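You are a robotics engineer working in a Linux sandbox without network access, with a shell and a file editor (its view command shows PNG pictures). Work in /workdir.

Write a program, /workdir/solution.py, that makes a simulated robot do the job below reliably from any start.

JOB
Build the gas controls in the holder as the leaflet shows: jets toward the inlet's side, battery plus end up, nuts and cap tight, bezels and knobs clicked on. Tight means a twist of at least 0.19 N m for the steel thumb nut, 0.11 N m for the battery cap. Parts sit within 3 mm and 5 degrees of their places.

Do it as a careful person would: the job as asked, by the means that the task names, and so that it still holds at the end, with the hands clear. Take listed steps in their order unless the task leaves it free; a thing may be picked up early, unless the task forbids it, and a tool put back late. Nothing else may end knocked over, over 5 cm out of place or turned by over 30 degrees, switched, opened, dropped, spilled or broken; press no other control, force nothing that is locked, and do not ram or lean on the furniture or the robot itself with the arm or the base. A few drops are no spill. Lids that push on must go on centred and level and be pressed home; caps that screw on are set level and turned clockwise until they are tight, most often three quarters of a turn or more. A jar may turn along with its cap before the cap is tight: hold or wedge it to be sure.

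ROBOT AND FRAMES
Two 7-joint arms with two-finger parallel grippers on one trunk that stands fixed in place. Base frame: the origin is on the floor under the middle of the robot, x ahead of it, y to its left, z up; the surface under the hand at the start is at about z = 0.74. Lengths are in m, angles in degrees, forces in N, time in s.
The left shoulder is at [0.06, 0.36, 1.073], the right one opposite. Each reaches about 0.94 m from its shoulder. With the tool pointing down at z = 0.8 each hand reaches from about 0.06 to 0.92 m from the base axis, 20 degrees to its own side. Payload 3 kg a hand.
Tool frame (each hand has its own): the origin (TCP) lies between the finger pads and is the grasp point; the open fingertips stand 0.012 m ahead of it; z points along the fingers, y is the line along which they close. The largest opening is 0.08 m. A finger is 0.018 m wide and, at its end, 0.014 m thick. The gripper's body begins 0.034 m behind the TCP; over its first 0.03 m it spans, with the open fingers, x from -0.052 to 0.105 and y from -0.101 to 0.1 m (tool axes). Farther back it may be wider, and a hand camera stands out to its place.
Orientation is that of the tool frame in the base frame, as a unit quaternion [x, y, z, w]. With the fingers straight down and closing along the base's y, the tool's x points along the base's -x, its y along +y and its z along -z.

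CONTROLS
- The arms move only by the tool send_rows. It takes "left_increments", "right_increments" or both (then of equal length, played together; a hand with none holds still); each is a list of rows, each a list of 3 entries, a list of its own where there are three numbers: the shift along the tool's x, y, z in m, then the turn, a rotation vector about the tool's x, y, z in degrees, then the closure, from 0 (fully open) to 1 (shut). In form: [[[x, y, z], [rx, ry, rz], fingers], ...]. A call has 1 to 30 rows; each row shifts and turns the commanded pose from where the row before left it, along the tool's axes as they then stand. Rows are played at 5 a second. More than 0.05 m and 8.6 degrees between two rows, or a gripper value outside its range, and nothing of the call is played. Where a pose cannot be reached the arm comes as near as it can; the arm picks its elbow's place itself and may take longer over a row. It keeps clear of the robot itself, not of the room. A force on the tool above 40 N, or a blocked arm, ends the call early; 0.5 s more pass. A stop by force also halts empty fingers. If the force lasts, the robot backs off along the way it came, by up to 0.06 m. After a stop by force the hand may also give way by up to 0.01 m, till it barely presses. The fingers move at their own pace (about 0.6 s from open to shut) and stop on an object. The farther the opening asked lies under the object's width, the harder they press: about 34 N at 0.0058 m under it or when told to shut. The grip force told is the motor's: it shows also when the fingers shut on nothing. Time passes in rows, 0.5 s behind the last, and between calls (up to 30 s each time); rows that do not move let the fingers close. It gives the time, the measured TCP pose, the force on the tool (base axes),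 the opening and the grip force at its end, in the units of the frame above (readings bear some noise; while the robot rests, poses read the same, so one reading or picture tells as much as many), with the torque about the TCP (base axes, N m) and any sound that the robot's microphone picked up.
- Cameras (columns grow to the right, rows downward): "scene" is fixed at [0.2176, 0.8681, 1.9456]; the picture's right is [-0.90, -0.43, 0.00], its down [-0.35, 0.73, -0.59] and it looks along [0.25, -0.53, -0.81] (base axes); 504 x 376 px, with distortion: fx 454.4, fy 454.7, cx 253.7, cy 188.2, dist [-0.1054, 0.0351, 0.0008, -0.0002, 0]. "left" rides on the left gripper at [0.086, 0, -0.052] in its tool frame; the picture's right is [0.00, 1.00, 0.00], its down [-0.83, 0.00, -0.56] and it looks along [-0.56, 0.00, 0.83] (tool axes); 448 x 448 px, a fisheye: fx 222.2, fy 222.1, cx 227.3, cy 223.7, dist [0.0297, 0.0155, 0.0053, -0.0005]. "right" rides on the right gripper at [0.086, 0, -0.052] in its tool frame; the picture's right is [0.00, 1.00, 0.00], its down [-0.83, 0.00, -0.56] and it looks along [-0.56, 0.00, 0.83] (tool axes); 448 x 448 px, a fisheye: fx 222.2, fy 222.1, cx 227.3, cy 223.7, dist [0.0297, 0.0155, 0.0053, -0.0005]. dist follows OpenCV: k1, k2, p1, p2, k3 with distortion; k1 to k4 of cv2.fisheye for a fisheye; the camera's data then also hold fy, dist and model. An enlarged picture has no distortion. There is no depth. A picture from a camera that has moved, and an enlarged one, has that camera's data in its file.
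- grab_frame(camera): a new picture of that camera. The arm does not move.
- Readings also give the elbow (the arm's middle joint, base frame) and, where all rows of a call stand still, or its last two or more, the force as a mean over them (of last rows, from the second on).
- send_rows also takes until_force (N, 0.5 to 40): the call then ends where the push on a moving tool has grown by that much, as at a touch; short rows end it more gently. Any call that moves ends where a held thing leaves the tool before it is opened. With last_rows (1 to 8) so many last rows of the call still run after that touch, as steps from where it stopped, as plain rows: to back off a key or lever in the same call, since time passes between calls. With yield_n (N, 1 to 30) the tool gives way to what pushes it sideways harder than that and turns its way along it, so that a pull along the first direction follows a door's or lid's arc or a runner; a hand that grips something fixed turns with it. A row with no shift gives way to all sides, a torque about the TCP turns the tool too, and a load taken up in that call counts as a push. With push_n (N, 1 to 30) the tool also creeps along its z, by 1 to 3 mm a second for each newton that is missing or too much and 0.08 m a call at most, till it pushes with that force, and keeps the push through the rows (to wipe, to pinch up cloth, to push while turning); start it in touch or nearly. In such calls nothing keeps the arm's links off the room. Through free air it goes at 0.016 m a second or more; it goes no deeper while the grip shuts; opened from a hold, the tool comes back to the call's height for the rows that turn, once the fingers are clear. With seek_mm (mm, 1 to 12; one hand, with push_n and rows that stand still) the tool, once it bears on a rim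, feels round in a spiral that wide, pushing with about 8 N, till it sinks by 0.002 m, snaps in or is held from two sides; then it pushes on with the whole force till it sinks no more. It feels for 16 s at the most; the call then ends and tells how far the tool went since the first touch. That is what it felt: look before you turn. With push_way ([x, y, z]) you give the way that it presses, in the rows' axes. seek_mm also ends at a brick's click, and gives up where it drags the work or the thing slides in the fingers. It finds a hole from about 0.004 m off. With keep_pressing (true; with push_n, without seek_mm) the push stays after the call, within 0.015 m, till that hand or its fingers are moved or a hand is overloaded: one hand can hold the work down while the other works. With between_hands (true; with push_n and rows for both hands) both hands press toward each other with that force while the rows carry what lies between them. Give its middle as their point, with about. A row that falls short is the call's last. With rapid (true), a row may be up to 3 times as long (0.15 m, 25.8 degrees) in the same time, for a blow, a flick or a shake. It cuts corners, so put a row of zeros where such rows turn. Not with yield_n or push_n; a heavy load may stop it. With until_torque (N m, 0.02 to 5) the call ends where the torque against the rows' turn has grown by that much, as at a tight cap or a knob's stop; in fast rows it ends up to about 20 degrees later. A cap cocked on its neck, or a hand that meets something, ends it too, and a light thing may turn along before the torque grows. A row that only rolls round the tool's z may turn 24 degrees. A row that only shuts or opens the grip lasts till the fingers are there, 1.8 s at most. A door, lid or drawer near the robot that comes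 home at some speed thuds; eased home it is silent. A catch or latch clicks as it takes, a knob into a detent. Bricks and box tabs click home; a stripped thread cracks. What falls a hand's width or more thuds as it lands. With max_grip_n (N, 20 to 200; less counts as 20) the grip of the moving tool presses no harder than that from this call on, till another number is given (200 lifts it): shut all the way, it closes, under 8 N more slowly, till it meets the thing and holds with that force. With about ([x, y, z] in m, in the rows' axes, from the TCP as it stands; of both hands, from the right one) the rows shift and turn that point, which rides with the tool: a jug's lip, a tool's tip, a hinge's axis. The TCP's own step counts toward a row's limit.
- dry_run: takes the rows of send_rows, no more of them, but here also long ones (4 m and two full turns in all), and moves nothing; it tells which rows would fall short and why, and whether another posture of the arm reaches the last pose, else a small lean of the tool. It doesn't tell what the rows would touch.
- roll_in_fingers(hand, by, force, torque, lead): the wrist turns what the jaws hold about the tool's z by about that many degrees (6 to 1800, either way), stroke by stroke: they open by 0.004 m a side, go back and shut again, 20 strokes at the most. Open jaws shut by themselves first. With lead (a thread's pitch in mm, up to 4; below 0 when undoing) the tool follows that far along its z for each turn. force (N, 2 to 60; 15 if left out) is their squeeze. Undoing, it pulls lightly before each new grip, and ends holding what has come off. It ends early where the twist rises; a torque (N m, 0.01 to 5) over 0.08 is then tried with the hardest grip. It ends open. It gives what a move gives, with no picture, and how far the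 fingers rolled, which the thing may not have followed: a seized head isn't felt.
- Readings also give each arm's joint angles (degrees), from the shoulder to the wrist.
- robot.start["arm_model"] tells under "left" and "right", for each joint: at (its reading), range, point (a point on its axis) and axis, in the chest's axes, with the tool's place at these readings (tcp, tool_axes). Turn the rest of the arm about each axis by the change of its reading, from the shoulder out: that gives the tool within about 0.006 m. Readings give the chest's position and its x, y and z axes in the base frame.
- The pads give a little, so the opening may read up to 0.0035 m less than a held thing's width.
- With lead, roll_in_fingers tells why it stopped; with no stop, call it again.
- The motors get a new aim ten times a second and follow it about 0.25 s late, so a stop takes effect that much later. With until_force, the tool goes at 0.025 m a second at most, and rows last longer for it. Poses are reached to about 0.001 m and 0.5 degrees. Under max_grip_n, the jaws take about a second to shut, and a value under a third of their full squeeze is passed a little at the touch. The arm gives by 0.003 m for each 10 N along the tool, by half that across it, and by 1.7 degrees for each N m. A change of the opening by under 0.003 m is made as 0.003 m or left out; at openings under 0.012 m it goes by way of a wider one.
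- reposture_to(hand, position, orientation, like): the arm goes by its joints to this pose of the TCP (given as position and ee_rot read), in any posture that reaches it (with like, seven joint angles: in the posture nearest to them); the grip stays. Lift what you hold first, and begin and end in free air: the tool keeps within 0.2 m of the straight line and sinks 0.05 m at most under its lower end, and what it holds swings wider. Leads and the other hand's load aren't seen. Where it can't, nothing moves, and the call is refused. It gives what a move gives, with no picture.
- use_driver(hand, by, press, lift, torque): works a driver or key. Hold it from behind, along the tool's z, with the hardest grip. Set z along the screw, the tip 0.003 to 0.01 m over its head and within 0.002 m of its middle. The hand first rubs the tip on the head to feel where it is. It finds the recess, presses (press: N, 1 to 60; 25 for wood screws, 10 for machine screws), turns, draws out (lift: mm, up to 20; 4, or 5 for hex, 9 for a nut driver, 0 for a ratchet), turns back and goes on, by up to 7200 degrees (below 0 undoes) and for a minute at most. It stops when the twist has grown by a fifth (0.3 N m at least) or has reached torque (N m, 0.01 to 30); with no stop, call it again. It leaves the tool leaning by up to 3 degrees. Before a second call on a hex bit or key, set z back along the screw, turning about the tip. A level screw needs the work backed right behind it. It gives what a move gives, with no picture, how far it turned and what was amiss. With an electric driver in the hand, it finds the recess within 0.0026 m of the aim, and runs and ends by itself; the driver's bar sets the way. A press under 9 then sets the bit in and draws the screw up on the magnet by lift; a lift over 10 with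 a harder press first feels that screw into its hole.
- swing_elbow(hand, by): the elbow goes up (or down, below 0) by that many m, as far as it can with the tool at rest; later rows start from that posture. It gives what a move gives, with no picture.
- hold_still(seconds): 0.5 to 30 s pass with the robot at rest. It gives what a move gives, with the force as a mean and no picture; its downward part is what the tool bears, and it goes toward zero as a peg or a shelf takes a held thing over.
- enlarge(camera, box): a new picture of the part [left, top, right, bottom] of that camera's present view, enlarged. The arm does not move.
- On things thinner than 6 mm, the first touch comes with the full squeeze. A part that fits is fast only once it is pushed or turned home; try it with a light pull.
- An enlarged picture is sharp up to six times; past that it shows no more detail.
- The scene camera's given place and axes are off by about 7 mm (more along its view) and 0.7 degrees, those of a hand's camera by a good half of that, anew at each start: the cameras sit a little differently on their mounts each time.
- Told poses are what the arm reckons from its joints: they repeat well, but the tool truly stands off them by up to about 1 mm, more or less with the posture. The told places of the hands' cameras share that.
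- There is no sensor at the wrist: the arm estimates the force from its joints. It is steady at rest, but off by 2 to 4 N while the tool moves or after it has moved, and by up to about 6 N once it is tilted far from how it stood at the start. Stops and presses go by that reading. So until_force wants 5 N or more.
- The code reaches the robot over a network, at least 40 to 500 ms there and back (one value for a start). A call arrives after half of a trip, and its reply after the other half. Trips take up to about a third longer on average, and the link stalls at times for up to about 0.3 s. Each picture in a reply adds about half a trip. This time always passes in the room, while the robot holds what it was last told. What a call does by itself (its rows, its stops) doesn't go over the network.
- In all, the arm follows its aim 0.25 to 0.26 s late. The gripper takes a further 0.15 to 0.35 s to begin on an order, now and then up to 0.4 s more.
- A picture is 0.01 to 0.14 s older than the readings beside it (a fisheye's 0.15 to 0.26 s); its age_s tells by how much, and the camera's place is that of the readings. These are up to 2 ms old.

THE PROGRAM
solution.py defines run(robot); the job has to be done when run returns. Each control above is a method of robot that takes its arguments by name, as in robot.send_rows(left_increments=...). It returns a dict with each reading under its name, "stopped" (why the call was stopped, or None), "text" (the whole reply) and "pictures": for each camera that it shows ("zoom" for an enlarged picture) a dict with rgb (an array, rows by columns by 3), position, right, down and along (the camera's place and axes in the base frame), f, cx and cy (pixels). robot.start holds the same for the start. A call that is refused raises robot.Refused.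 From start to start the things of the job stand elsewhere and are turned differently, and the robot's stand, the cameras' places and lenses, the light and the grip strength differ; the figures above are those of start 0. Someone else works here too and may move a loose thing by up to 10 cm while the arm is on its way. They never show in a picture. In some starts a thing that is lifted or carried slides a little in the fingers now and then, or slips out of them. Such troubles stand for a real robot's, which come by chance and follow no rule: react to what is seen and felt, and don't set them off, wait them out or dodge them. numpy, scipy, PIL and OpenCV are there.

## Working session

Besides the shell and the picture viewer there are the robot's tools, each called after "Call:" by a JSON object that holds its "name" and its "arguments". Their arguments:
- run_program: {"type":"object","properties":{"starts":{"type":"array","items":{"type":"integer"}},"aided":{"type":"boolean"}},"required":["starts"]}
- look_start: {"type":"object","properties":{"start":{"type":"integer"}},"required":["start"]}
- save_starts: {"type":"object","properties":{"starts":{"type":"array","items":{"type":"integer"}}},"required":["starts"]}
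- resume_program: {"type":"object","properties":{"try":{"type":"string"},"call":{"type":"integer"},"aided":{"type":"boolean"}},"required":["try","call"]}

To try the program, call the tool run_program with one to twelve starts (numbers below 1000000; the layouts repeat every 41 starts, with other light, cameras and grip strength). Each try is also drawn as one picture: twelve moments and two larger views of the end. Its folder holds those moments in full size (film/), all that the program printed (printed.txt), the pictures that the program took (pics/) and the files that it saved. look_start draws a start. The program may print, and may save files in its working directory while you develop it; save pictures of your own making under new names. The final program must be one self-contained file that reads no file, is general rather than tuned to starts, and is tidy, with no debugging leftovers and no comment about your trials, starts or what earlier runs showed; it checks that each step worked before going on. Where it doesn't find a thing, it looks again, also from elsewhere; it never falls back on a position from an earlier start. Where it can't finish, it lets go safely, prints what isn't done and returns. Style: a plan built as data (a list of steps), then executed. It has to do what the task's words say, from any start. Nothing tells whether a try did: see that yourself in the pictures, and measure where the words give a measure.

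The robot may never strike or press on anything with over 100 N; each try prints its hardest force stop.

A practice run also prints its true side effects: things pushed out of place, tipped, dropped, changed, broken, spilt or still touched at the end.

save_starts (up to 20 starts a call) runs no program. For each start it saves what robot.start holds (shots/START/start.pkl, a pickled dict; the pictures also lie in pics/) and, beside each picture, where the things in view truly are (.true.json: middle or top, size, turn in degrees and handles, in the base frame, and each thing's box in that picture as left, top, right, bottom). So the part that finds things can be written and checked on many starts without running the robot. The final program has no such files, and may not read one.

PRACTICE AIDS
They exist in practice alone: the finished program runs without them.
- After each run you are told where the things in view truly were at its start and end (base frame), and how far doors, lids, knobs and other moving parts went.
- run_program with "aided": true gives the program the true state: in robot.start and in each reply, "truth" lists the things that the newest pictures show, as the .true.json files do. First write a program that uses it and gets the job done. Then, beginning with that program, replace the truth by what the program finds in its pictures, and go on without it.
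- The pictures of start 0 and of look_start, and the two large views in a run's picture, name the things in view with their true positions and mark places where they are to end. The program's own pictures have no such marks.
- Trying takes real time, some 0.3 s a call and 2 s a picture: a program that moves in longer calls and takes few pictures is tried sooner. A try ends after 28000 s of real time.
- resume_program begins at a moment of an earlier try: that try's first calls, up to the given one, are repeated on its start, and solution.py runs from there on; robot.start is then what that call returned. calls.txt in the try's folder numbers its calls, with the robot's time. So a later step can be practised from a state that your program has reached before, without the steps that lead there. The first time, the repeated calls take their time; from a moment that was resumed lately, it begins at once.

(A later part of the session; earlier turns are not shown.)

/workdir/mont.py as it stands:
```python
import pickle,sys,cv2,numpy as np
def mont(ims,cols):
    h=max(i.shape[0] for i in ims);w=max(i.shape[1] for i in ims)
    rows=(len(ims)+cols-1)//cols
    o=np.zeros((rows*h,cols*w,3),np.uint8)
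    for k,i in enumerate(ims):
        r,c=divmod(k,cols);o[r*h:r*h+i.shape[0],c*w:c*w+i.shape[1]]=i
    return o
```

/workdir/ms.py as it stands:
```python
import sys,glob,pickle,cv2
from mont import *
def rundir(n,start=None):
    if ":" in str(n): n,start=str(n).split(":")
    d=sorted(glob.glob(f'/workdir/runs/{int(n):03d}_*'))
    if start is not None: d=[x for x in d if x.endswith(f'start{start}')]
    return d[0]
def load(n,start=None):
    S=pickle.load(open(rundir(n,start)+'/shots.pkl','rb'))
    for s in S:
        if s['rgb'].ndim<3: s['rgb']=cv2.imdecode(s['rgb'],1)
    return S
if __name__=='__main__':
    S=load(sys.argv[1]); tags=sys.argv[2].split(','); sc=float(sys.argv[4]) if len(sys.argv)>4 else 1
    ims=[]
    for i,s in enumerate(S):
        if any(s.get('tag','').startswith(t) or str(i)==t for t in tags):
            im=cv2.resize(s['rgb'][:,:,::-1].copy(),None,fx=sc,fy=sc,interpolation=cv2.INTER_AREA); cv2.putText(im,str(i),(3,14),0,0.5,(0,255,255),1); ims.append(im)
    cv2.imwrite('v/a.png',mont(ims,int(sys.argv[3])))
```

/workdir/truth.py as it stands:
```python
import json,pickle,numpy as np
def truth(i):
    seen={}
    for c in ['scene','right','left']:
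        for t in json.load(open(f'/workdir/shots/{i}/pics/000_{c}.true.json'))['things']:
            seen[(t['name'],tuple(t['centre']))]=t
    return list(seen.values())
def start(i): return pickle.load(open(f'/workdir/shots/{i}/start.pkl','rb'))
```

```bash
cd /workdir && ./py dev/pv.py 35:42 728-733 785-795 && cat src/60_bench.py src/35_search.py
```

```text
# ---------------------------------------------------------------- knowing where everything is

class Bench:
    """The two arms, and what is known of the things on the table."""

    def __init__(self, robot):
        self.arms = [Arm(robot, hand) for hand in HANDS]
        self.things = []
        self.holder = None

    def others(self, *things):
        return [thing for thing in self.things if thing not in things]

    def nearest_arm(self, point):
        return min(self.arms, key=lambda arm: np.linalg.norm(point - arm.kinematics.shoulder))

    def missing(self, kinds):
        return [kind for kind in kinds if sum(thing.kind is kind for thing in self.things) < kind.count]

    def travel(self, arm, goal):
        """Bring a hand to a pose by a clear way, with the other hand at rest."""
        for other in self.arms:
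            if other is not arm and goal is not arm.rest and distance(other.aim, other.rest) > 0.01:
                self.travel(other, other.rest)
        if arm.twist > 85 and not arm.held:
            with suppress(Trouble):
                high = upright(eased(arm, arm.aim, 1.0))
                arm.move(*plan_route(arm, shift(0, 0, (arm.rest - high)[2, 3]) @ high, self.things))
                arm.reposture(arm.rest)
        arm.move(*plan_route(arm, goal, self.others(arm.held and arm.held.thing)))
        if 35 < arm.twist <= 85 and headroom(arm, goal) > 0.08:
            arm.command("swing_elbow", by=0.2)
            arm.move(goal)

    def go_on(self, arm, stops):
        """Bring an empty hand to the next of the stops to which it has a clear way."""
        arm.opening = OPEN
        for stop in islice(stops, 3):
            with suppress(Trouble):
                return self.travel(arm, stop)
        return self.travel(arm, next(stops))

    def find_holder(self):
        """Find the holder by its two blue seats."""
        for (x, y), arm in product(((0.6, 0.04), (0.6, 0.25), (0.6, -0.2), (0.45, 0.0), (0.8, 0.0)), self.arms):
            centre = np.array([x, y, TABLE])
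            self.go_on(arm, vantages(arm, centre, 0.45, []))
            view = arm.look(centre, 0.36)
            view.grey = arm.grey = np.median(view.rgb, axis=(0, 1))
            blue = view.has_paint(np.indices(view.rgb.shape[:2]).T, "blue").T
            _, _, sizes, middles = cv2.connectedComponentsWithStats(blue.T.astype(np.uint8))
            seats = view.on_level(middles[1:][sizes[1:, cv2.CC_STAT_AREA] > 100], TABLE + 0.032)
            for a, b in product(seats, seats):
                if a[1] > b[1] and abs(np.linalg.norm(a - b) - 2 * SEAT * MM) < 0.025:
                    guess = pose(((a + b) / 2 * (1, 1, 0)) + TABLE * UP) @ turn("z", heading(b - a))
                    match = find_flat(HOLDER, 12 * MM, guess, 0.02, np.arange(-3, 3.1, 1), [view], [])
                    if match.support > 0.25 and match.likeness > 0.6:
                        self.holder = Thing(HOLDER, match.thing.at, loose=False)
                        self.things.append(self.holder)
                        return
        raise Trouble("the holder was not found")

    def calibrate(self, arm):
        """Find how the hand's camera sits, from pictures of the nearer seat."""
        side = np.sign(arm.kinematics.shoulder[1])
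        seat, views = apply(self.holder.at, (-side * SEAT * MM, 0, 0.03)), []
        for yaw, lean, slope in ((0, -25, 0), (0, 0, 5), (0, 22, 35), (60, 0, 30), (-50, -22, 10), (-70, 15, 35),
                                 (-140, 0, 30), (-150, -20, 5)):
            offset = apply(turn("z", yaw * side) @ turn("y", -slope), 0.24 * UP)
            tool = sight(seat, offset, yaw * side, lean)
            tool = shift(0, 0, max(0.0, 0.11 - headroom(arm, tool))) @ tool
            with suppress(Trouble):
                if arm.reaches([tool])[0]:
                    self.travel(arm, tool)
                    views.append(arm.look(seat, 0.055))
        arm.mount, at, support = fit_mount(HOLDER.shape, self.holder.at, views)
        if support < 0.34:
            raise Trouble(f"the {arm.hand} camera does not see the holder clearly")
        self.holder.at = at

    def patches(self):
        return [apply(self.holder.at, (x, y, 0)) for x in (-0.45, -0.15, 0.15, 0.45)
                for y in ((-0.12, 0.2) if x in (-0.45, 0.15) else (0.2, -0.12))]

    def find_large_things(self, kinds, first=(-0.05, 0.0)):
        views = []
        for centre in self.patches():
            arm = self.nearest_arm(centre)
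            with suppress(Trouble):
                self.go_on(arm, vantages(arm, centre, 0.36, self.things, first))
                views.append((arm, arm.look(centre, 0.21)))
        for arm in {seer for seer, _ in views}:
            grey = np.median([view.rgb[::4, ::4] for seer, view in views if seer is arm], axis=(0, 1, 2))
            arm.grey[:] = grey
            for view in [view for seer, view in views if seer is arm]:
                view.grey = grey
        for kind in kinds:
            level, near, reach, turns = LARGE_THINGS[kind]
            match = find_flat(kind, level * MM, self.holder.at @ near, reach, turns, [view for _, view in views], self.things)
            if match.good:
                match.thing.loose = bool(kind.grips)
                self.things.append(match.thing)

    def find_fallen(self, kind, centre):
        """Look round a spot for a long part that may lie on its side or on other things. Tells whether it was found."""
        arm, views = self.nearest_arm(centre), []
        stops = vantages(arm, centre, 0.4, self.things)
        for _ in range(4):
            self.go_on(arm, stops)
            views.append(arm.look(centre, 0.25))
            thing = len(views) > 1 and identify(centre + SPOT_HEIGHT * UP, views[-2:], self.things, [kind], size=3)
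            if thing:
                self.things.append(thing)
                return True
        return False

    def scan(self, centre, half=0.2, least=0.02, first=(-0.05, 0.0)):
        """Look over a patch of the table from two places: strike off the parts that are gone, and add the new ones."""
        arm = self.nearest_arm(centre)
        stops = vantages(arm, centre, 0.24 + half / 2, self.things, first)
        self.go_on(arm, stops)
        wide = arm.look(centre, half)
        for thing in [t for t in self.things if t.loose and t.kind in SMALL_PARTS]:
            blockers = self.others(thing)
            if np.abs(thing.middle - centre).max() < half * 0.9 and wide.shows(thing.corners, blockers).mean() > 0.9:
                match = judge(thing.kind, thing.at, [wide], blockers, (2, 1.2, 0.7), (0, 1))
                if match.support < 0.25 or match.likeness < 0.45 or distance(match.thing.at, thing.at) > 5 * MM:
                    self.things.remove(thing)
        spots = [spot for spot in unexplained(wide, self.things, self.holder.at, least) if np.abs(spot - centre).max() < half]
        if spots:
            views = [arm.look(spot, 0.062) for spot in spots]
            self.go_on(arm, stops)
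            for spot, view in zip(spots, views):
                thing = identify(spot, [view, arm.look(spot, 0.062)], self.things, SMALL_PARTS)
                if thing:
                    self.things.append(thing)

    def scan_top(self, carrier, kinds, first):
        """Look along the top of a long part, from two places, for missing small parts that have fallen on it."""
        for end in (-1, 1):
            spots = apply(carrier.at, [(end * x, 0, TOPS[carrier.kind] * MM + SPOT_HEIGHT) for x in (0.025, 0.075, 0.125, 0.175)])
            arm = self.nearest_arm(spots[1])
            stops, views = vantages(arm, spots.mean(0), 0.26, self.things, first), []
            for _ in range(2 * bool(self.missing(kinds))):
                self.go_on(arm, stops)
                views.append([arm.look(spot, 0.062) for spot in spots])
            for spot, *pair in zip(spots, *views):
                thing = self.missing(kinds) and identify(spot, pair, self.things, self.missing(kinds))
                if thing and clearance(thing.skin, self.things) < 3 * MM:
                    self.things.append(thing)

    def search(self, kinds, rounds=3):
        """Look over the whole table while any of the kinds is missing, each round from elsewhere and for fainter signs."""
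        small = [kind for kind in kinds if kind in SMALL_PARTS]
        for least, first in ((0.014, (-0.12, 0.12)), (0.009, (-0.12, -0.12)), (0.005, (0.0, 0.0)))[:rounds]:
            large = [kind for kind in self.missing(kinds) if kind in LARGE_THINGS]
            if large:
                self.find_large_things(large, first)
            alike = [thing.middle for thing in self.things if thing.kind in self.missing(kinds)]
            for centre in sorted(self.patches(), key=lambda c: sum(np.linalg.norm(c - middle) for middle in alike)):
                with suppress(Trouble):
                    if self.missing(small):
                        self.scan(centre, least=least, first=first)
            for carrier in sorted((thing for thing in self.things if thing.kind in TOPS), key=lambda thing: -thing.middle[2]):
                with suppress(Trouble):
                    self.scan_top(carrier, small, first)

    def survey(self):
        """Find the holder, set the cameras right by it, and list what is on the table. Tells whether the first two worked."""
        self.things = []
        try:
            self.find_holder()
            for arm in self.arms:
                self.calibrate(arm)
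        except Trouble as trouble:
            print(trouble)
            return False
        self.find_large_things(list(LARGE_THINGS))
        self.search(LARGE_THINGS, rounds=2)
        for centre in self.patches():
            with suppress(Trouble):
                self.scan(centre)
        self.search(SMALL_PARTS, rounds=1)
        return True


TOPS = {HOLDER: 12, MANIFOLD: 18, STRIP: 20.6}

# For each: the height of its face (mm), where on the bench it belongs, how far from there to look, and at what turns.
LARGE_THINGS = {STRIP: (20, shift(0, 0.03), 0.33, range(0, 360, 2)),
                LEAFLET: (0, shift(0, 0.28), 0.22, range(-20, 21)),
                MANIFOLD: (20, shift(0, 0.0), 0.33, range(0, 360, 2)),
                PEG_BOARD: (14, shift(-0.335, 0.02), 0.25, range(-46, 47, 2)),
                PLAIN_BOARD: (14, shift(0.335, 0.02), 0.25, range(-46, 47, 2))}


# ---------------------------------------------------------------- finding things whose pose isn't known

DIRECTIONS = 8
SPOT_HEIGHT = 0.012


def edge_cells(points, tangents, centre, cell):
    """The direction, row and column of level edges in a grid whose cell (0, 0) lies at centre."""
    direction = np.round(np.arctan2(tangents[:, 1], tangents[:, 0]) / np.pi * DIRECTIONS).astype(int) % DIRECTIONS
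    return direction, *np.round((points[:, :2] - centre[:2]) / cell).astype(int).T


def fresh_edges(view, things, floor=TABLE):
    """The view's edges that belong to none of the things. Boards, and whatever is under the floor, may carry new ones."""
    known = np.zeros(view.rgb.shape[:2], np.uint8)
    for shape, at in [(thing.shape, thing.at) for thing in things] + view.blockers:
        for corners, _ in shape.solids:
            solid = apply(at, corners)
            if solid[:, 2].max() > floor + 3 * MM and (apply(inverse(view.camera), solid)[:, 2] > 0.005).all():
                hull = cv2.convexHull(np.clip(view.project(solid), -9999, 9999).astype(np.int32))
                is_board = shape.paints[0] == "wood" and np.ptp(corners[:, 0]) > 0.15
                cv2.drawContours(known, [hull], 0, 1, 1 if is_board else -1)
        u, v = view.project(view.outline(shape, at, 1, things if floor > TABLE + MM else ())[0]).astype(int).T
        known[v, u] = 1
    uv, tangents, steepness = view.edges
    away = cv2.distanceTransform(1 - known, cv2.DIST_L2, 3)[uv[:, 1], uv[:, 0]] > 2 + 1.5 * MM * view.scale
    return uv[away], tangents[away], steepness[away]


def edge_grid(views, things, centre, cell, half, floor=TABLE):
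    """For each direction, how near the cells of a level grid round centre are to such a fresh edge."""
    grid = np.zeros((DIRECTIONS, 2 * half + 1, 2 * half + 1), np.float32)
    for view in views:
        uv, tangents, steepness = fresh_edges(view, things, floor)
        points = view.on_level(uv, centre[2])
        direction, i, j = edge_cells(points, view.on_level(uv + tangents, centre[2]) - points, centre, cell)
        inside = (np.abs(i) <= half) & (np.abs(j) <= half)
        np.maximum.at(grid, (direction[inside], i[inside] + half, j[inside] + half), (steepness / (steepness + 3))[inside])
    grid = np.maximum(grid, 0.7 * np.maximum(np.roll(grid, 1, 0), np.roll(grid, -1, 0)))
    grid = np.maximum(grid, 0.8 * ndimage.maximum_filter(grid, (1, 3, 3)))
    return grid - ndimage.gaussian_filter(grid.mean(0), 2)


def correlate(grid, cells, reach):
    """How well edge cells lie on the grid's edges, summed, for each shift by up to reach cells."""
    direction, i, j = cells
    windows = sliding_window_view(grid, (2 * reach + 1, 2 * reach + 1), axis=(1, 2))
    half = windows.shape[1] // 2
    inside = (np.abs(i) <= half) & (np.abs(j) <= half)
    return windows[direction[inside], i[inside] + half, j[inside] + half].sum(0)


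def overlap(view, grid, points, tangents, centre, cell, reach):
    """How well edge points, as the view shows them, lie on the edges of its grid, for each shift by up to reach cells."""
    level, onward = (view.on_level(view.project(p), centre[2]) for p in (points, points + 0.1 * MM * tangents))
    return correlate(grid, edge_cells(level, onward - level, centre, cell), reach)


def seen_shift(view, points, tangents, reach=24):
    """The level shift, of up to reach mm, that brings edge points best onto the view's edges."""
    centre = points.mean(0)
    scores = overlap(view, edge_grid([view], [], centre, MM, reach + 70), points, tangents, centre, MM, reach)
    return np.append(np.subtract(peaks(scores, 1, 0)[0], reach), 0) * MM


def fit_mount(shape, at, views):
    """How a camera sits on its mount, from pictures of a level, fixed shape. Gives that, the pose and the support."""
    mount, support = np.eye(4), 0.0
    for stage, width in enumerate(np.repeat((3, 2, 1.5, 1, 0.7, 0.5, 0.35, 0.25), 3)):
        rows, offsets, weights = [], [], []
        for view in views:
            view.camera = view.told @ mount
            points, tangents = view.outline(shape, at)
            if len(points):
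                ways, offset, weight = view.misfit(points, tangents, width)
                if stage < 3:
                    offset, weight = ways @ seen_shift(view, points[::3], tangents[::3]), np.full(len(ways), 0.1)
                axes = view.camera[:3, :3]
                rows.append(np.c_[ways, np.cross(points - at[:3, 3], ways)[:, 2],
                                  -ways @ axes, -np.cross(points - view.eye, ways) @ axes])
                offsets.append(offset)
                weights.append(weight)
        if not rows:
            break
        rows, offsets, weights = np.vstack(rows), np.concatenate(offsets), np.concatenate(weights)
        damping = np.diag([1, 1, 1, 0.01, 1, 1, 1, 0.04, 0.04, 0.04])
        step = np.linalg.solve(rows.T * weights @ rows + damping, rows.T * weights @ offsets)
        at = about(at[:3, 3], nudge([*step[:3], 0, 0, step[3]])) @ at
        mount, support = mount @ nudge(step[4:]), float(weights.mean())
    return mount, at, support


@dataclass
class Match:
    thing: Thing
    support: float = 0.0
    likeness: float = 0.0
    length: float = 0.0

    @property
    def good(self):
        return self.support > 0.36 and self.likeness > 0.55

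    @property
    def score(self):
        return (self.support - 0.2) * self.likeness * self.length ** 0.25


def judge(kind, at, views, blockers, widths, free=EVERY_WAY):
    """Fit a kind from a guess, and tell how well it explains the pictures."""
    at, support = fit(kind.shape, at, views, widths, free, blockers, every=2)
    if kind is KNOB:
        spins = [at @ turn("z", spin) for spin in range(0, 360, 8)]
        at = max(spins, key=lambda spun: found_length(POINTER, spun, views, 0.6, [Thing(kind, spun), *blockers]))
        at, support = fit(kind.shape, at, views, (0.8, widths[-1]), free, blockers, every=2)
    length = kind.shape.spacing * sum(len(view.outline(kind.shape, at, 1, blockers)[0]) for view in views)
    return Match(Thing(kind, at), support, likeness(kind.shape, at, views, blockers), length)


def levelled(thing, views, blockers):
    """A thing that seems all but level, fitted as level if the pictures bear that out, and not sunk into its support."""
    axis, up = thing.at[:3, 2], UP * np.sign(thing.at[2, 2])
    if angle_between(axis, up) > 8:
        return thing
    (at, support), (_, askew) = (fit(thing.shape, at, views, WIDTHS[-3:], (0, 1, 2, 5), blockers)
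                                 for at in (about(thing.middle, swing(axis, up)) @ thing.at, thing.at))
    if support < 0.88 * askew and angle_between(axis, up) > 1.5:
        return thing
    raised = [Thing(thing.kind, shift(0, 0, by * MM) @ at) for by in np.arange(0, 4, 0.5)]
    return next((t for t in raised if clearance(t.corners, blockers) > -0.8 * MM), raised[0])


def plausible(thing, views, things):
    """Whether a thing has room to be where it seems, and has its edges found in every direction, not along one line."""
    inner = apply(thing.at, 0.7 * thing.shape.skin + 0.3 * thing.shape.middle)
    buried = [inner[:, 2] < TABLE - MM] + [other.shape.depth(apply(inverse(other.at), inner)) < 0 for other in things]
    twice = any(other.kind is thing.kind and np.linalg.norm(other.middle - thing.middle) < 0.02 for other in things)
    weakest = 0.0
    for view in views:
        points, tangents = view.outline(thing.shape, thing.at, 1, things)
        if len(points) > 10:
            normals, trust = view.normals(points, tangents)[1], view.misfit(points, tangents, 0.5)[2]
            shares = np.linalg.solve(normals.T @ normals + 0.01 * np.eye(2), normals.T * trust @ normals)
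            weakest += np.linalg.eigvals(shares).real.min() / len(views)
    return np.any(buried, axis=0).mean() < 0.15 and not twice and weakest > 0.25


def found_length(shape, at, views, width, blockers):
    outlines = [(view, *view.outline(shape, at, 1, blockers)) for view in views]
    return sum((view.misfit(p, t, width)[2] - 0.2).sum() for view, p, t in outlines if len(p))


def find_flat(kind, level, guess, reach, turns, views, blockers):
    """Look for a large thing on the table by the edges of its face at level, near a guess and turned from it."""
    shape, cell = kind.shape, 3 * MM
    face = np.flatnonzero(np.abs(shape.points[:, 2] - level) < 2 * MM)
    face = face[::max(1, len(face) // 120)]
    centre, reach = guess[:3, 3] + level * UP, int(reach / cell)
    grid = edge_grid(views, blockers, centre, cell, reach + int(np.linalg.norm(shape.points[face], axis=1).max() / cell) + 2)
    guesses = []
    for at in [guess @ turn("z", by) for by in turns]:
        scores = correlate(grid, edge_cells(apply(at, shape.points[face]), shape.tangents[face] @ at[:3, :3].T, centre, cell), reach)
        for i, j in peaks(scores, 3, 4):
            guesses.append((scores[i, j], shift((i - reach) * cell, (j - reach) * cell) @ at))
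    apart = []
    for _, at in sorted(guesses, key=lambda g: -g[0]):
        if len(apart) < 30 and all(distance(at, other) > 8 * MM or angle_apart(at, other) > 5 for other in apart):
            apart.append(at)
    guesses = sorted(apart, key=lambda at: -likeness(shape, at, views))[:5] + apart[:5]
    return max((judge(kind, at, views, blockers, (4, 2, 1), ON_LEVEL) for at in guesses), key=lambda match: match.score)


def peaks(scores, count, apart):
    """The places of the highest scores that lie apart."""
    scores, places = scores.copy(), []
    for _ in range(count):
        i, j = np.unravel_index(scores.argmax(), scores.shape)
        places.append((i, j))
        scores[max(i - apart, 0):i + apart + 1, max(j - apart, 0):j + apart + 1] = -np.inf
    return places


def attitudes(kind):
    """The ways in which a part may be lying."""
    if kind in (MANIFOLD, STRIP):
        return [turn("z", spin) @ turn("y", pitch) @ turn("x", roll) for spin in range(0, 360, 3) for pitch in (-10, -5, 0, 5, 10)
                for roll in ((0, 90, -90, -112) if kind is MANIFOLD else (0, -20, 20))]
    if kind is VALVE:
        rests = [np.eye(4), turn("y", 90), turn("y", -90), turn("x", 90), turn("x", -41)]
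        return [turn("z", spin) @ rest for rest in rests for spin in range(0, 360, 15)]
    tilts = np.arange(0, 91 if kind is SPACER else 181, 22.5)
    return [turn("z", spin) @ turn("y", tilt) for tilt in tilts
            for spin in np.linspace(0, 360, max(1, round(16 * np.sin(np.radians(tilt)))), endpoint=False)]


def identify(spot, views, things, kinds, size=1):
    """The part of one of the kinds that lies near a spot, a little over its floor, which the first view shows, or None.

    size tells how many times wider and coarser than for a small part the search is.
    """
    cell, reach, floor, stride = 1.3 * MM * size, 24, spot[2] - SPOT_HEIGHT, 3 * MM * size
    things = [t for t in things if t.shape.depth(apply(inverse(t.at), spot[None]))[0] < 0.09 * size]
    grids = [edge_grid([view], things, spot, cell, reach + 60, floor) for view in views]
    column = spot + np.outer(np.arange(0, 0.12, stride), UP)
    tops = [np.flatnonzero(t.shape.depth(apply(inverse(t.at), column)) < 0.02 * size).max(initial=0) for t in things]
    rises = np.arange(max([1, *tops]) + 1) * stride
    slants = [(view.eye - spot)[:2] / (view.eye - spot)[2] for view in views]
    matches = []
    for kind in kinds:
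        guesses = []
        for attitude in attitudes(kind):
            at = pose(spot - apply(attitude, kind.shape.middle)) @ attitude
            at[2, 3] += floor - apply(at, kind.shape.corners)[:, 2].min()
            scores, count = 0.0, 1
            for view, grid, slant in zip(views, grids, slants):
                points, tangents = kind.shape.edges_from(apply(inverse(at), view.eye), 3)
                seen = overlap(view, grid, apply(at, points), tangents @ at[:3, :3].T, spot, cell, reach)
                scores = scores + np.array([np.roll(seen, np.round(rise * (slant - slants[0]) / cell).astype(int), (0, 1))
                                            for rise in rises])
                count += len(points)
            k, i, j = np.unravel_index(scores.argmax(), scores.shape)
            by = (np.array([i, j]) - reach) * cell + rises[k] * slants[0]
            guesses.append((scores.max() / count, shift(*by, rises[k]) @ at))
        guesses = [at for _, at in sorted(guesses, key=lambda g: -g[0])[:12]]
        rough = [at for at in guesses if likeness(kind.shape, at, views, things) > 0.45][:5]
        rough = [fit(kind.shape, at, views, np.multiply((2, 1.2, 0.6), size), blockers=things, every=2) for at in rough]
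        rough.sort(key=lambda found: -found[1])
        matches += [judge(kind, at, views, things, np.multiply((0.6, 0.35), size)) for at, _ in rough[:2]]
    trace("identify", spot, views, matches, things) if floor > TABLE + MM or size > 1 else None
    matches = [match for match in matches if match.good and plausible(match.thing, views, things)]
    return levelled(max(matches, key=lambda match: match.score).thing, views, things) if matches else None


def unexplained(view, things, holder, least):
    """The spots on the holder's table where the view has fresh edges that run in all directions."""
    uv, tangents, steepness = fresh_edges(view, things)
    contrast = (steepness / (sample(view.smooth, uv).mean(1) + 30)) ** 2
    x, y, _ = apply(inverse(holder), view.on_level(uv, TABLE + SPOT_HEIGHT)).T
    weights = contrast / (contrast + 0.04 ** 2) * ((np.abs(x) < 0.585) & (y > -0.32) & (y < 0.42)) * view.scale * MM
    spread = np.zeros(view.rgb.shape, np.float32)
    spread[uv[:, 1], uv[:, 0]] = weights[:, None] * tangents[:, (0, 0, 1)] * tangents[:, (0, 1, 1)]
    xx, xy, yy = cv2.split(cv2.GaussianBlur(spread, (0, 0), 0.015 * view.scale, borderType=cv2.BORDER_CONSTANT))
    density = (xx + yy) / 2 - np.hypot((xx - yy) / 2, xy)
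    density[density < ndimage.maximum_filter(density, 5)] = 0
    places = [(u, v) for v, u in peaks(density, 12, int(0.02 * view.scale)) if density[v, u] > least]
    return [view.on_level(place, TABLE + SPOT_HEIGHT) for place in places]
```

View /workdir/v/a.png

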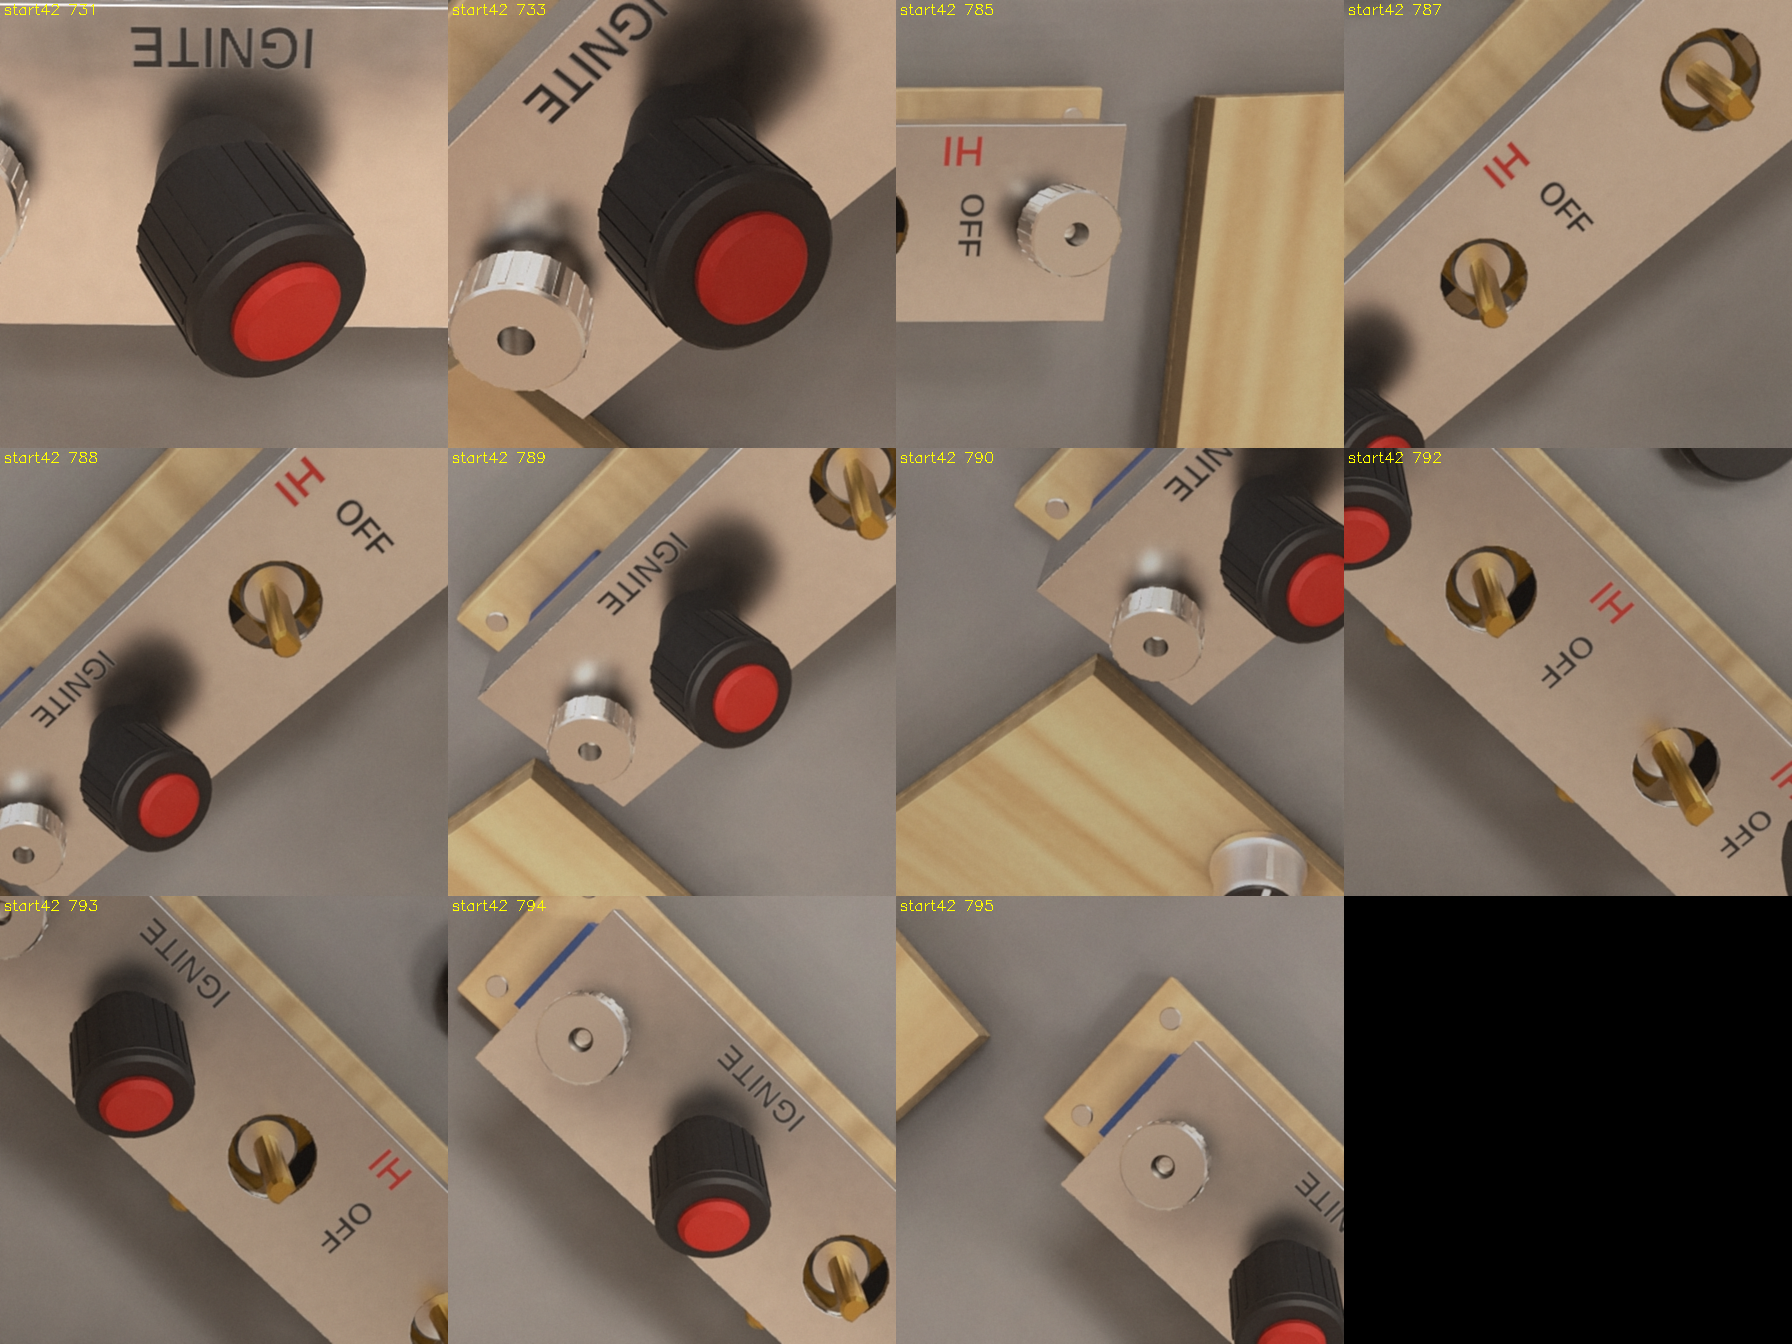

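```bash
cd /workdir && sed -n 176,222p runs/035_start45/full.txt | cut -c1-180; cat dv.py | head -60
```

```text
570 roll at [-0.21 -0.07 14.9 ] F [-0.2  0.  -0.3] T [ 0.03 -0.34  0.04] gap 0.0451 ['fingers rolled: 2.0', 'strokes: 2', 'stopped: the twist at the wrist rose to the torque asked 
MARK 573 t 2709
== 573 fit bezel 1 right cost 4.9 from [ 0.591 -0.35   0.747] tilt 0 hold [ 0.   0.  16.5] slant 0.0 yaw 60 lean 0 -> [0.589 0.242 0.837] yaw 90 lean 0
577 aim [0.73 1.66 0.5 ] mm [0. 0. 0.] deg sup 0.91
581 measure bezel [ 0.5905 -0.3498  0.7472] tilt 0.6 sup 0.57 like 1.00 [-0.81  0.49  0.02] mm [ 0.29 -0.58  0.13] deg
585 grasp right err [-0.42  0.12 -0.72] mm [0.   0.   0.16] deg
589 DROP bezel [-104.    2.  141.]
589 TROUBLE ['advance', 'fit_in', '<genexpr>', 'insert', 'travel', 'moved']
bezel 1: test drop
597 measure bezel [0.5999 0.2419 0.815 ] tilt 7.6 sup 0.77 like 0.00 [  7.28  -2.82 -56.48] mm [  -0.51    9.41 -120.15] deg
== 697 fit bezel 1 right cost 5.9 from [ 0.76  -0.318  0.756] tilt 36 hold [ 0.   0.  16.5] slant 0.0 yaw -56 lean 36 -> [0.591 0.241 0.837] yaw 90 lean 0
703 aim [ 0.22 -0.01  0.56] mm [0. 0. 0.] deg sup 0.85
707 measure bezel [ 0.7594 -0.3185  0.756 ] tilt 36.3 sup 0.62 like 0.92 [-0.03 -0.39 -0.29] mm [ 0.1   0.01 -0.02] deg
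711 grasp right err [-0.36  0.37  0.23] mm [-0.33  0.39  0.03] deg
717 load gap 46.9 sup 0.72 d [0.36 0.07 0.14] [-0.01 -0.01 -0.64]
721 entry at [0.28 0.23 7.02] F [ 1.6 -0.7  0.3] T [ 0.02 -0.1   0.05] gap 0.0469 []
722 press at [-0.12  0.43  0.92] F [-0.5 -1.   1.2] T [-0.05 -0.29 -0.12] gap 0.0469 ['stop 9 (right hand): for']
730 p20 at [0.05 0.2  1.25] F [-1.  -1.3  1.9] T [ 0.09 -0.23 -0.05] gap 0.0147 ['stop 17 (right hand): fo']
731 p28 at [-0.15 -0.4   0.05] F [-1.3 -2.5  5.5] T [-0.2 -0.1 -0.2] gap 0.0147 ['heard: snap', 'stop 19 (right hand): fo']
MARK 732 t 3116
== 732 relocate bezel right cost 5.0 from [ 0.774 -0.156  0.752] tilt 20 hold [-2.8 -0.1 16. ] slant -10.0 yaw -0 lean 10 -> [ 0.381 -0.065  0.756] yaw 120 lean 10
736 measure bezel [ 0.7739 -0.1556  0.7507] tilt 20.2 sup 0.59 like 0.99 [ 0.32  0.39 -0.88] mm [-0.02 -0.08  0.05] deg
740 grasp right err [-0.36 -0.72  1.26] mm [ 0.24 -0.14 -0.15] deg
744 load gap 45.8 sup 0.71 d [1.09 0.07 0.35] [0.   0.52 6.92]
754 measure bezel [ 0.3801 -0.0638  0.7467] tilt 1.0 sup 0.54 like 0.72 [-1.03 -0.04 -0.27] mm [-0.95 -0.33 -0.2 ] deg
MARK 754 t 3177
== 754 fit bezel 2 right cost 4.6 from [ 0.38  -0.064  0.747] tilt 0 hold [ 0.   0.  16.5] slant 0.0 yaw 44 lean 0 -> [0.591 0.161 0.838] yaw 90 lean 0
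758 aim [-0.54 -0.7  -0.81] mm [0. 0. 0.] deg sup 0.90
762 measure bezel [ 0.3802 -0.0639  0.7471] tilt 0.6 sup 0.58 like 1.00 [-0.06 -0.16  0.41] mm [-0.46  0.31  0.03] deg
766 grasp right err [-0.09  0.69 -0.2 ] mm [ 0.34 -0.23  0.16] deg
770 load gap 46.9 sup 0.66 d [ 0.17  0.02 -0.42] [-0.53  0.06 -9.09]
774 entry at [ 0.13 -0.03  6.16] F [0.7 0.7 1.4] T [-0.07 -0.17  0.03] gap 0.0469 []
775 press at [0.33 0.17 2.06] F [-0.1 -1.7  0.8] T [ 0.05 -0.29 -0.02] gap 0.0469 ['stop 8 (right hand): for']
783 p20 at [ 0.56 -0.48  0.99] F [-0.2 -1.9  2.3] T [-0.05 -0.21  0.17] gap 0.015 ['heard: snap', 'stop 17 (right hand): fo']
MARK 784 t 3246
845 top bezel [-25.   1.  86.] tilt 9 sup 0.42 like 0.98 False cl -3.3
bezel 3: no bezel was found
MARK 1182 t 4252
== 1182 fit knob 1 left cost 0.7 from [0.44  0.115 0.753] tilt 0 hold [ 0.  0. 18.] slant 0.0 yaw -31 lean 0 -> [0.59  0.241 0.855] yaw -30 lean 0
1186 aim [-1.05  0.07 -0.19] mm [0. 0. 0.] deg sup 0.51
1190 measure knob [0.4396 0.1149 0.7533] tilt 0.8 sup 0.68 like 0.98 [-0.01  0.14 -0.13] mm [ 0.61 -0.44 -0.73] deg
1194 grasp left err [0.23 0.19 0.18] mm [ 0.08 -0.14  0.14] deg
1198 DROP knob [-106.    1.  154.]
1198 TROUBLE ['advance', 'fit_in', '<genexpr>', 'insert', 'travel', 'moved']
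knob 1: test drop
1203 measure knob [0.5831 0.2425 0.8755] tilt 4.9 sup 0.19 like 0.38 [  0.35  -6.15 -14.74] mm [ 3.87 -4.01 87.9 ] deg
== 1208 fit knob 1 left cost 1.2 from [ 0.562 -0.184  0.768] tilt 0 hold [ 0.  0. 18.] slant 0.0 yaw -17 lean 0 -> [0.59  0.242 0.855] yaw -120 lean 0
"""dev helpers: load src modules into one namespace"""
import glob,pickle,sys,os
for _f in sorted(glob.glob('/workdir/src/*.py')):
    exec(compile(open(_f).read(),_f,'exec'),globals())
from mont import mont
from ms import load
from truth import truth,start
np.set_printoptions(suppress=True,linewidth=160,precision=4)
def overlay(view,items,scale=2,crop=None):
    im=cv2.resize(view.rgb[:,:,::-1].copy(),None,fx=scale,fy=scale,interpolation=cv2.INTER_CUBIC)
    for k,(shape,at) in enumerate(items):
        p,t=view.outline(shape,at)
        if not len(p): continue
        for u in (view.project(p)+0.5)*scale-0.5:
            cv2.circle(im,(int(round(u[0]*16)),int(round(u[1]*16))),12,[(0,255,0),(255,0,255),(255,255,0),(0,0,255)][k%4],-1,cv2.LINE_AA,4)
    if crop is not None:
        shape,at=items[0]; u=(view.project(apply(at,shape.middle))+0.5)*scale
        im=cv2.getRectSubPix(im,(crop,crop),tuple(map(float,u)))
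    return im
def label(im,s):
    cv2.putText(im,str(s),(3,14),0,0.5,(0,255,255),1); return im
exec(open('/workdir/dev/rec.py').read())
LOGS={}
def logview(run,n,mounts=None):
    """the View of enlarge call n of a run"""
    if run not in LOGS:
        st=pickle.load(open(f'/workdir/runs/{run}/states.pkl','rb')); LOGS[run]=(pickle.load(open(f'/workdir/runs/{run}/log.pkl','rb')),st[min(st)])
    log,st=LOGS[run]; name,k,r=log[n]; assert name=='enlarge',(n,name)
    h=k['camera']; a=st['arms'][HANDS.index(h)]
    v=View(Rec.unpack(r)['pictures']['zoom'],a['mount'],a['grey']); v.hand=h; v.n=n
    g=[x[2][h+'_finger_gap'] for x in log[:n] if h+'_finger_gap' in x[2]][-1]; v.blockers=gripper(v.tool,g); return v
def logviews(run,a,b):
    logview(run,5); return [logview(run,n) for n in range(a,b+1) if n<len(LOGS[run][0]) and LOGS[run][0][n][0]=='enlarge']
def logthings(run,n):
    st=pickle.load(open(f'/workdir/runs/{run}/states.pkl','rb'))[n]; return [Thing(KINDS[k],at,l) for k,at,l in st['things']]
```

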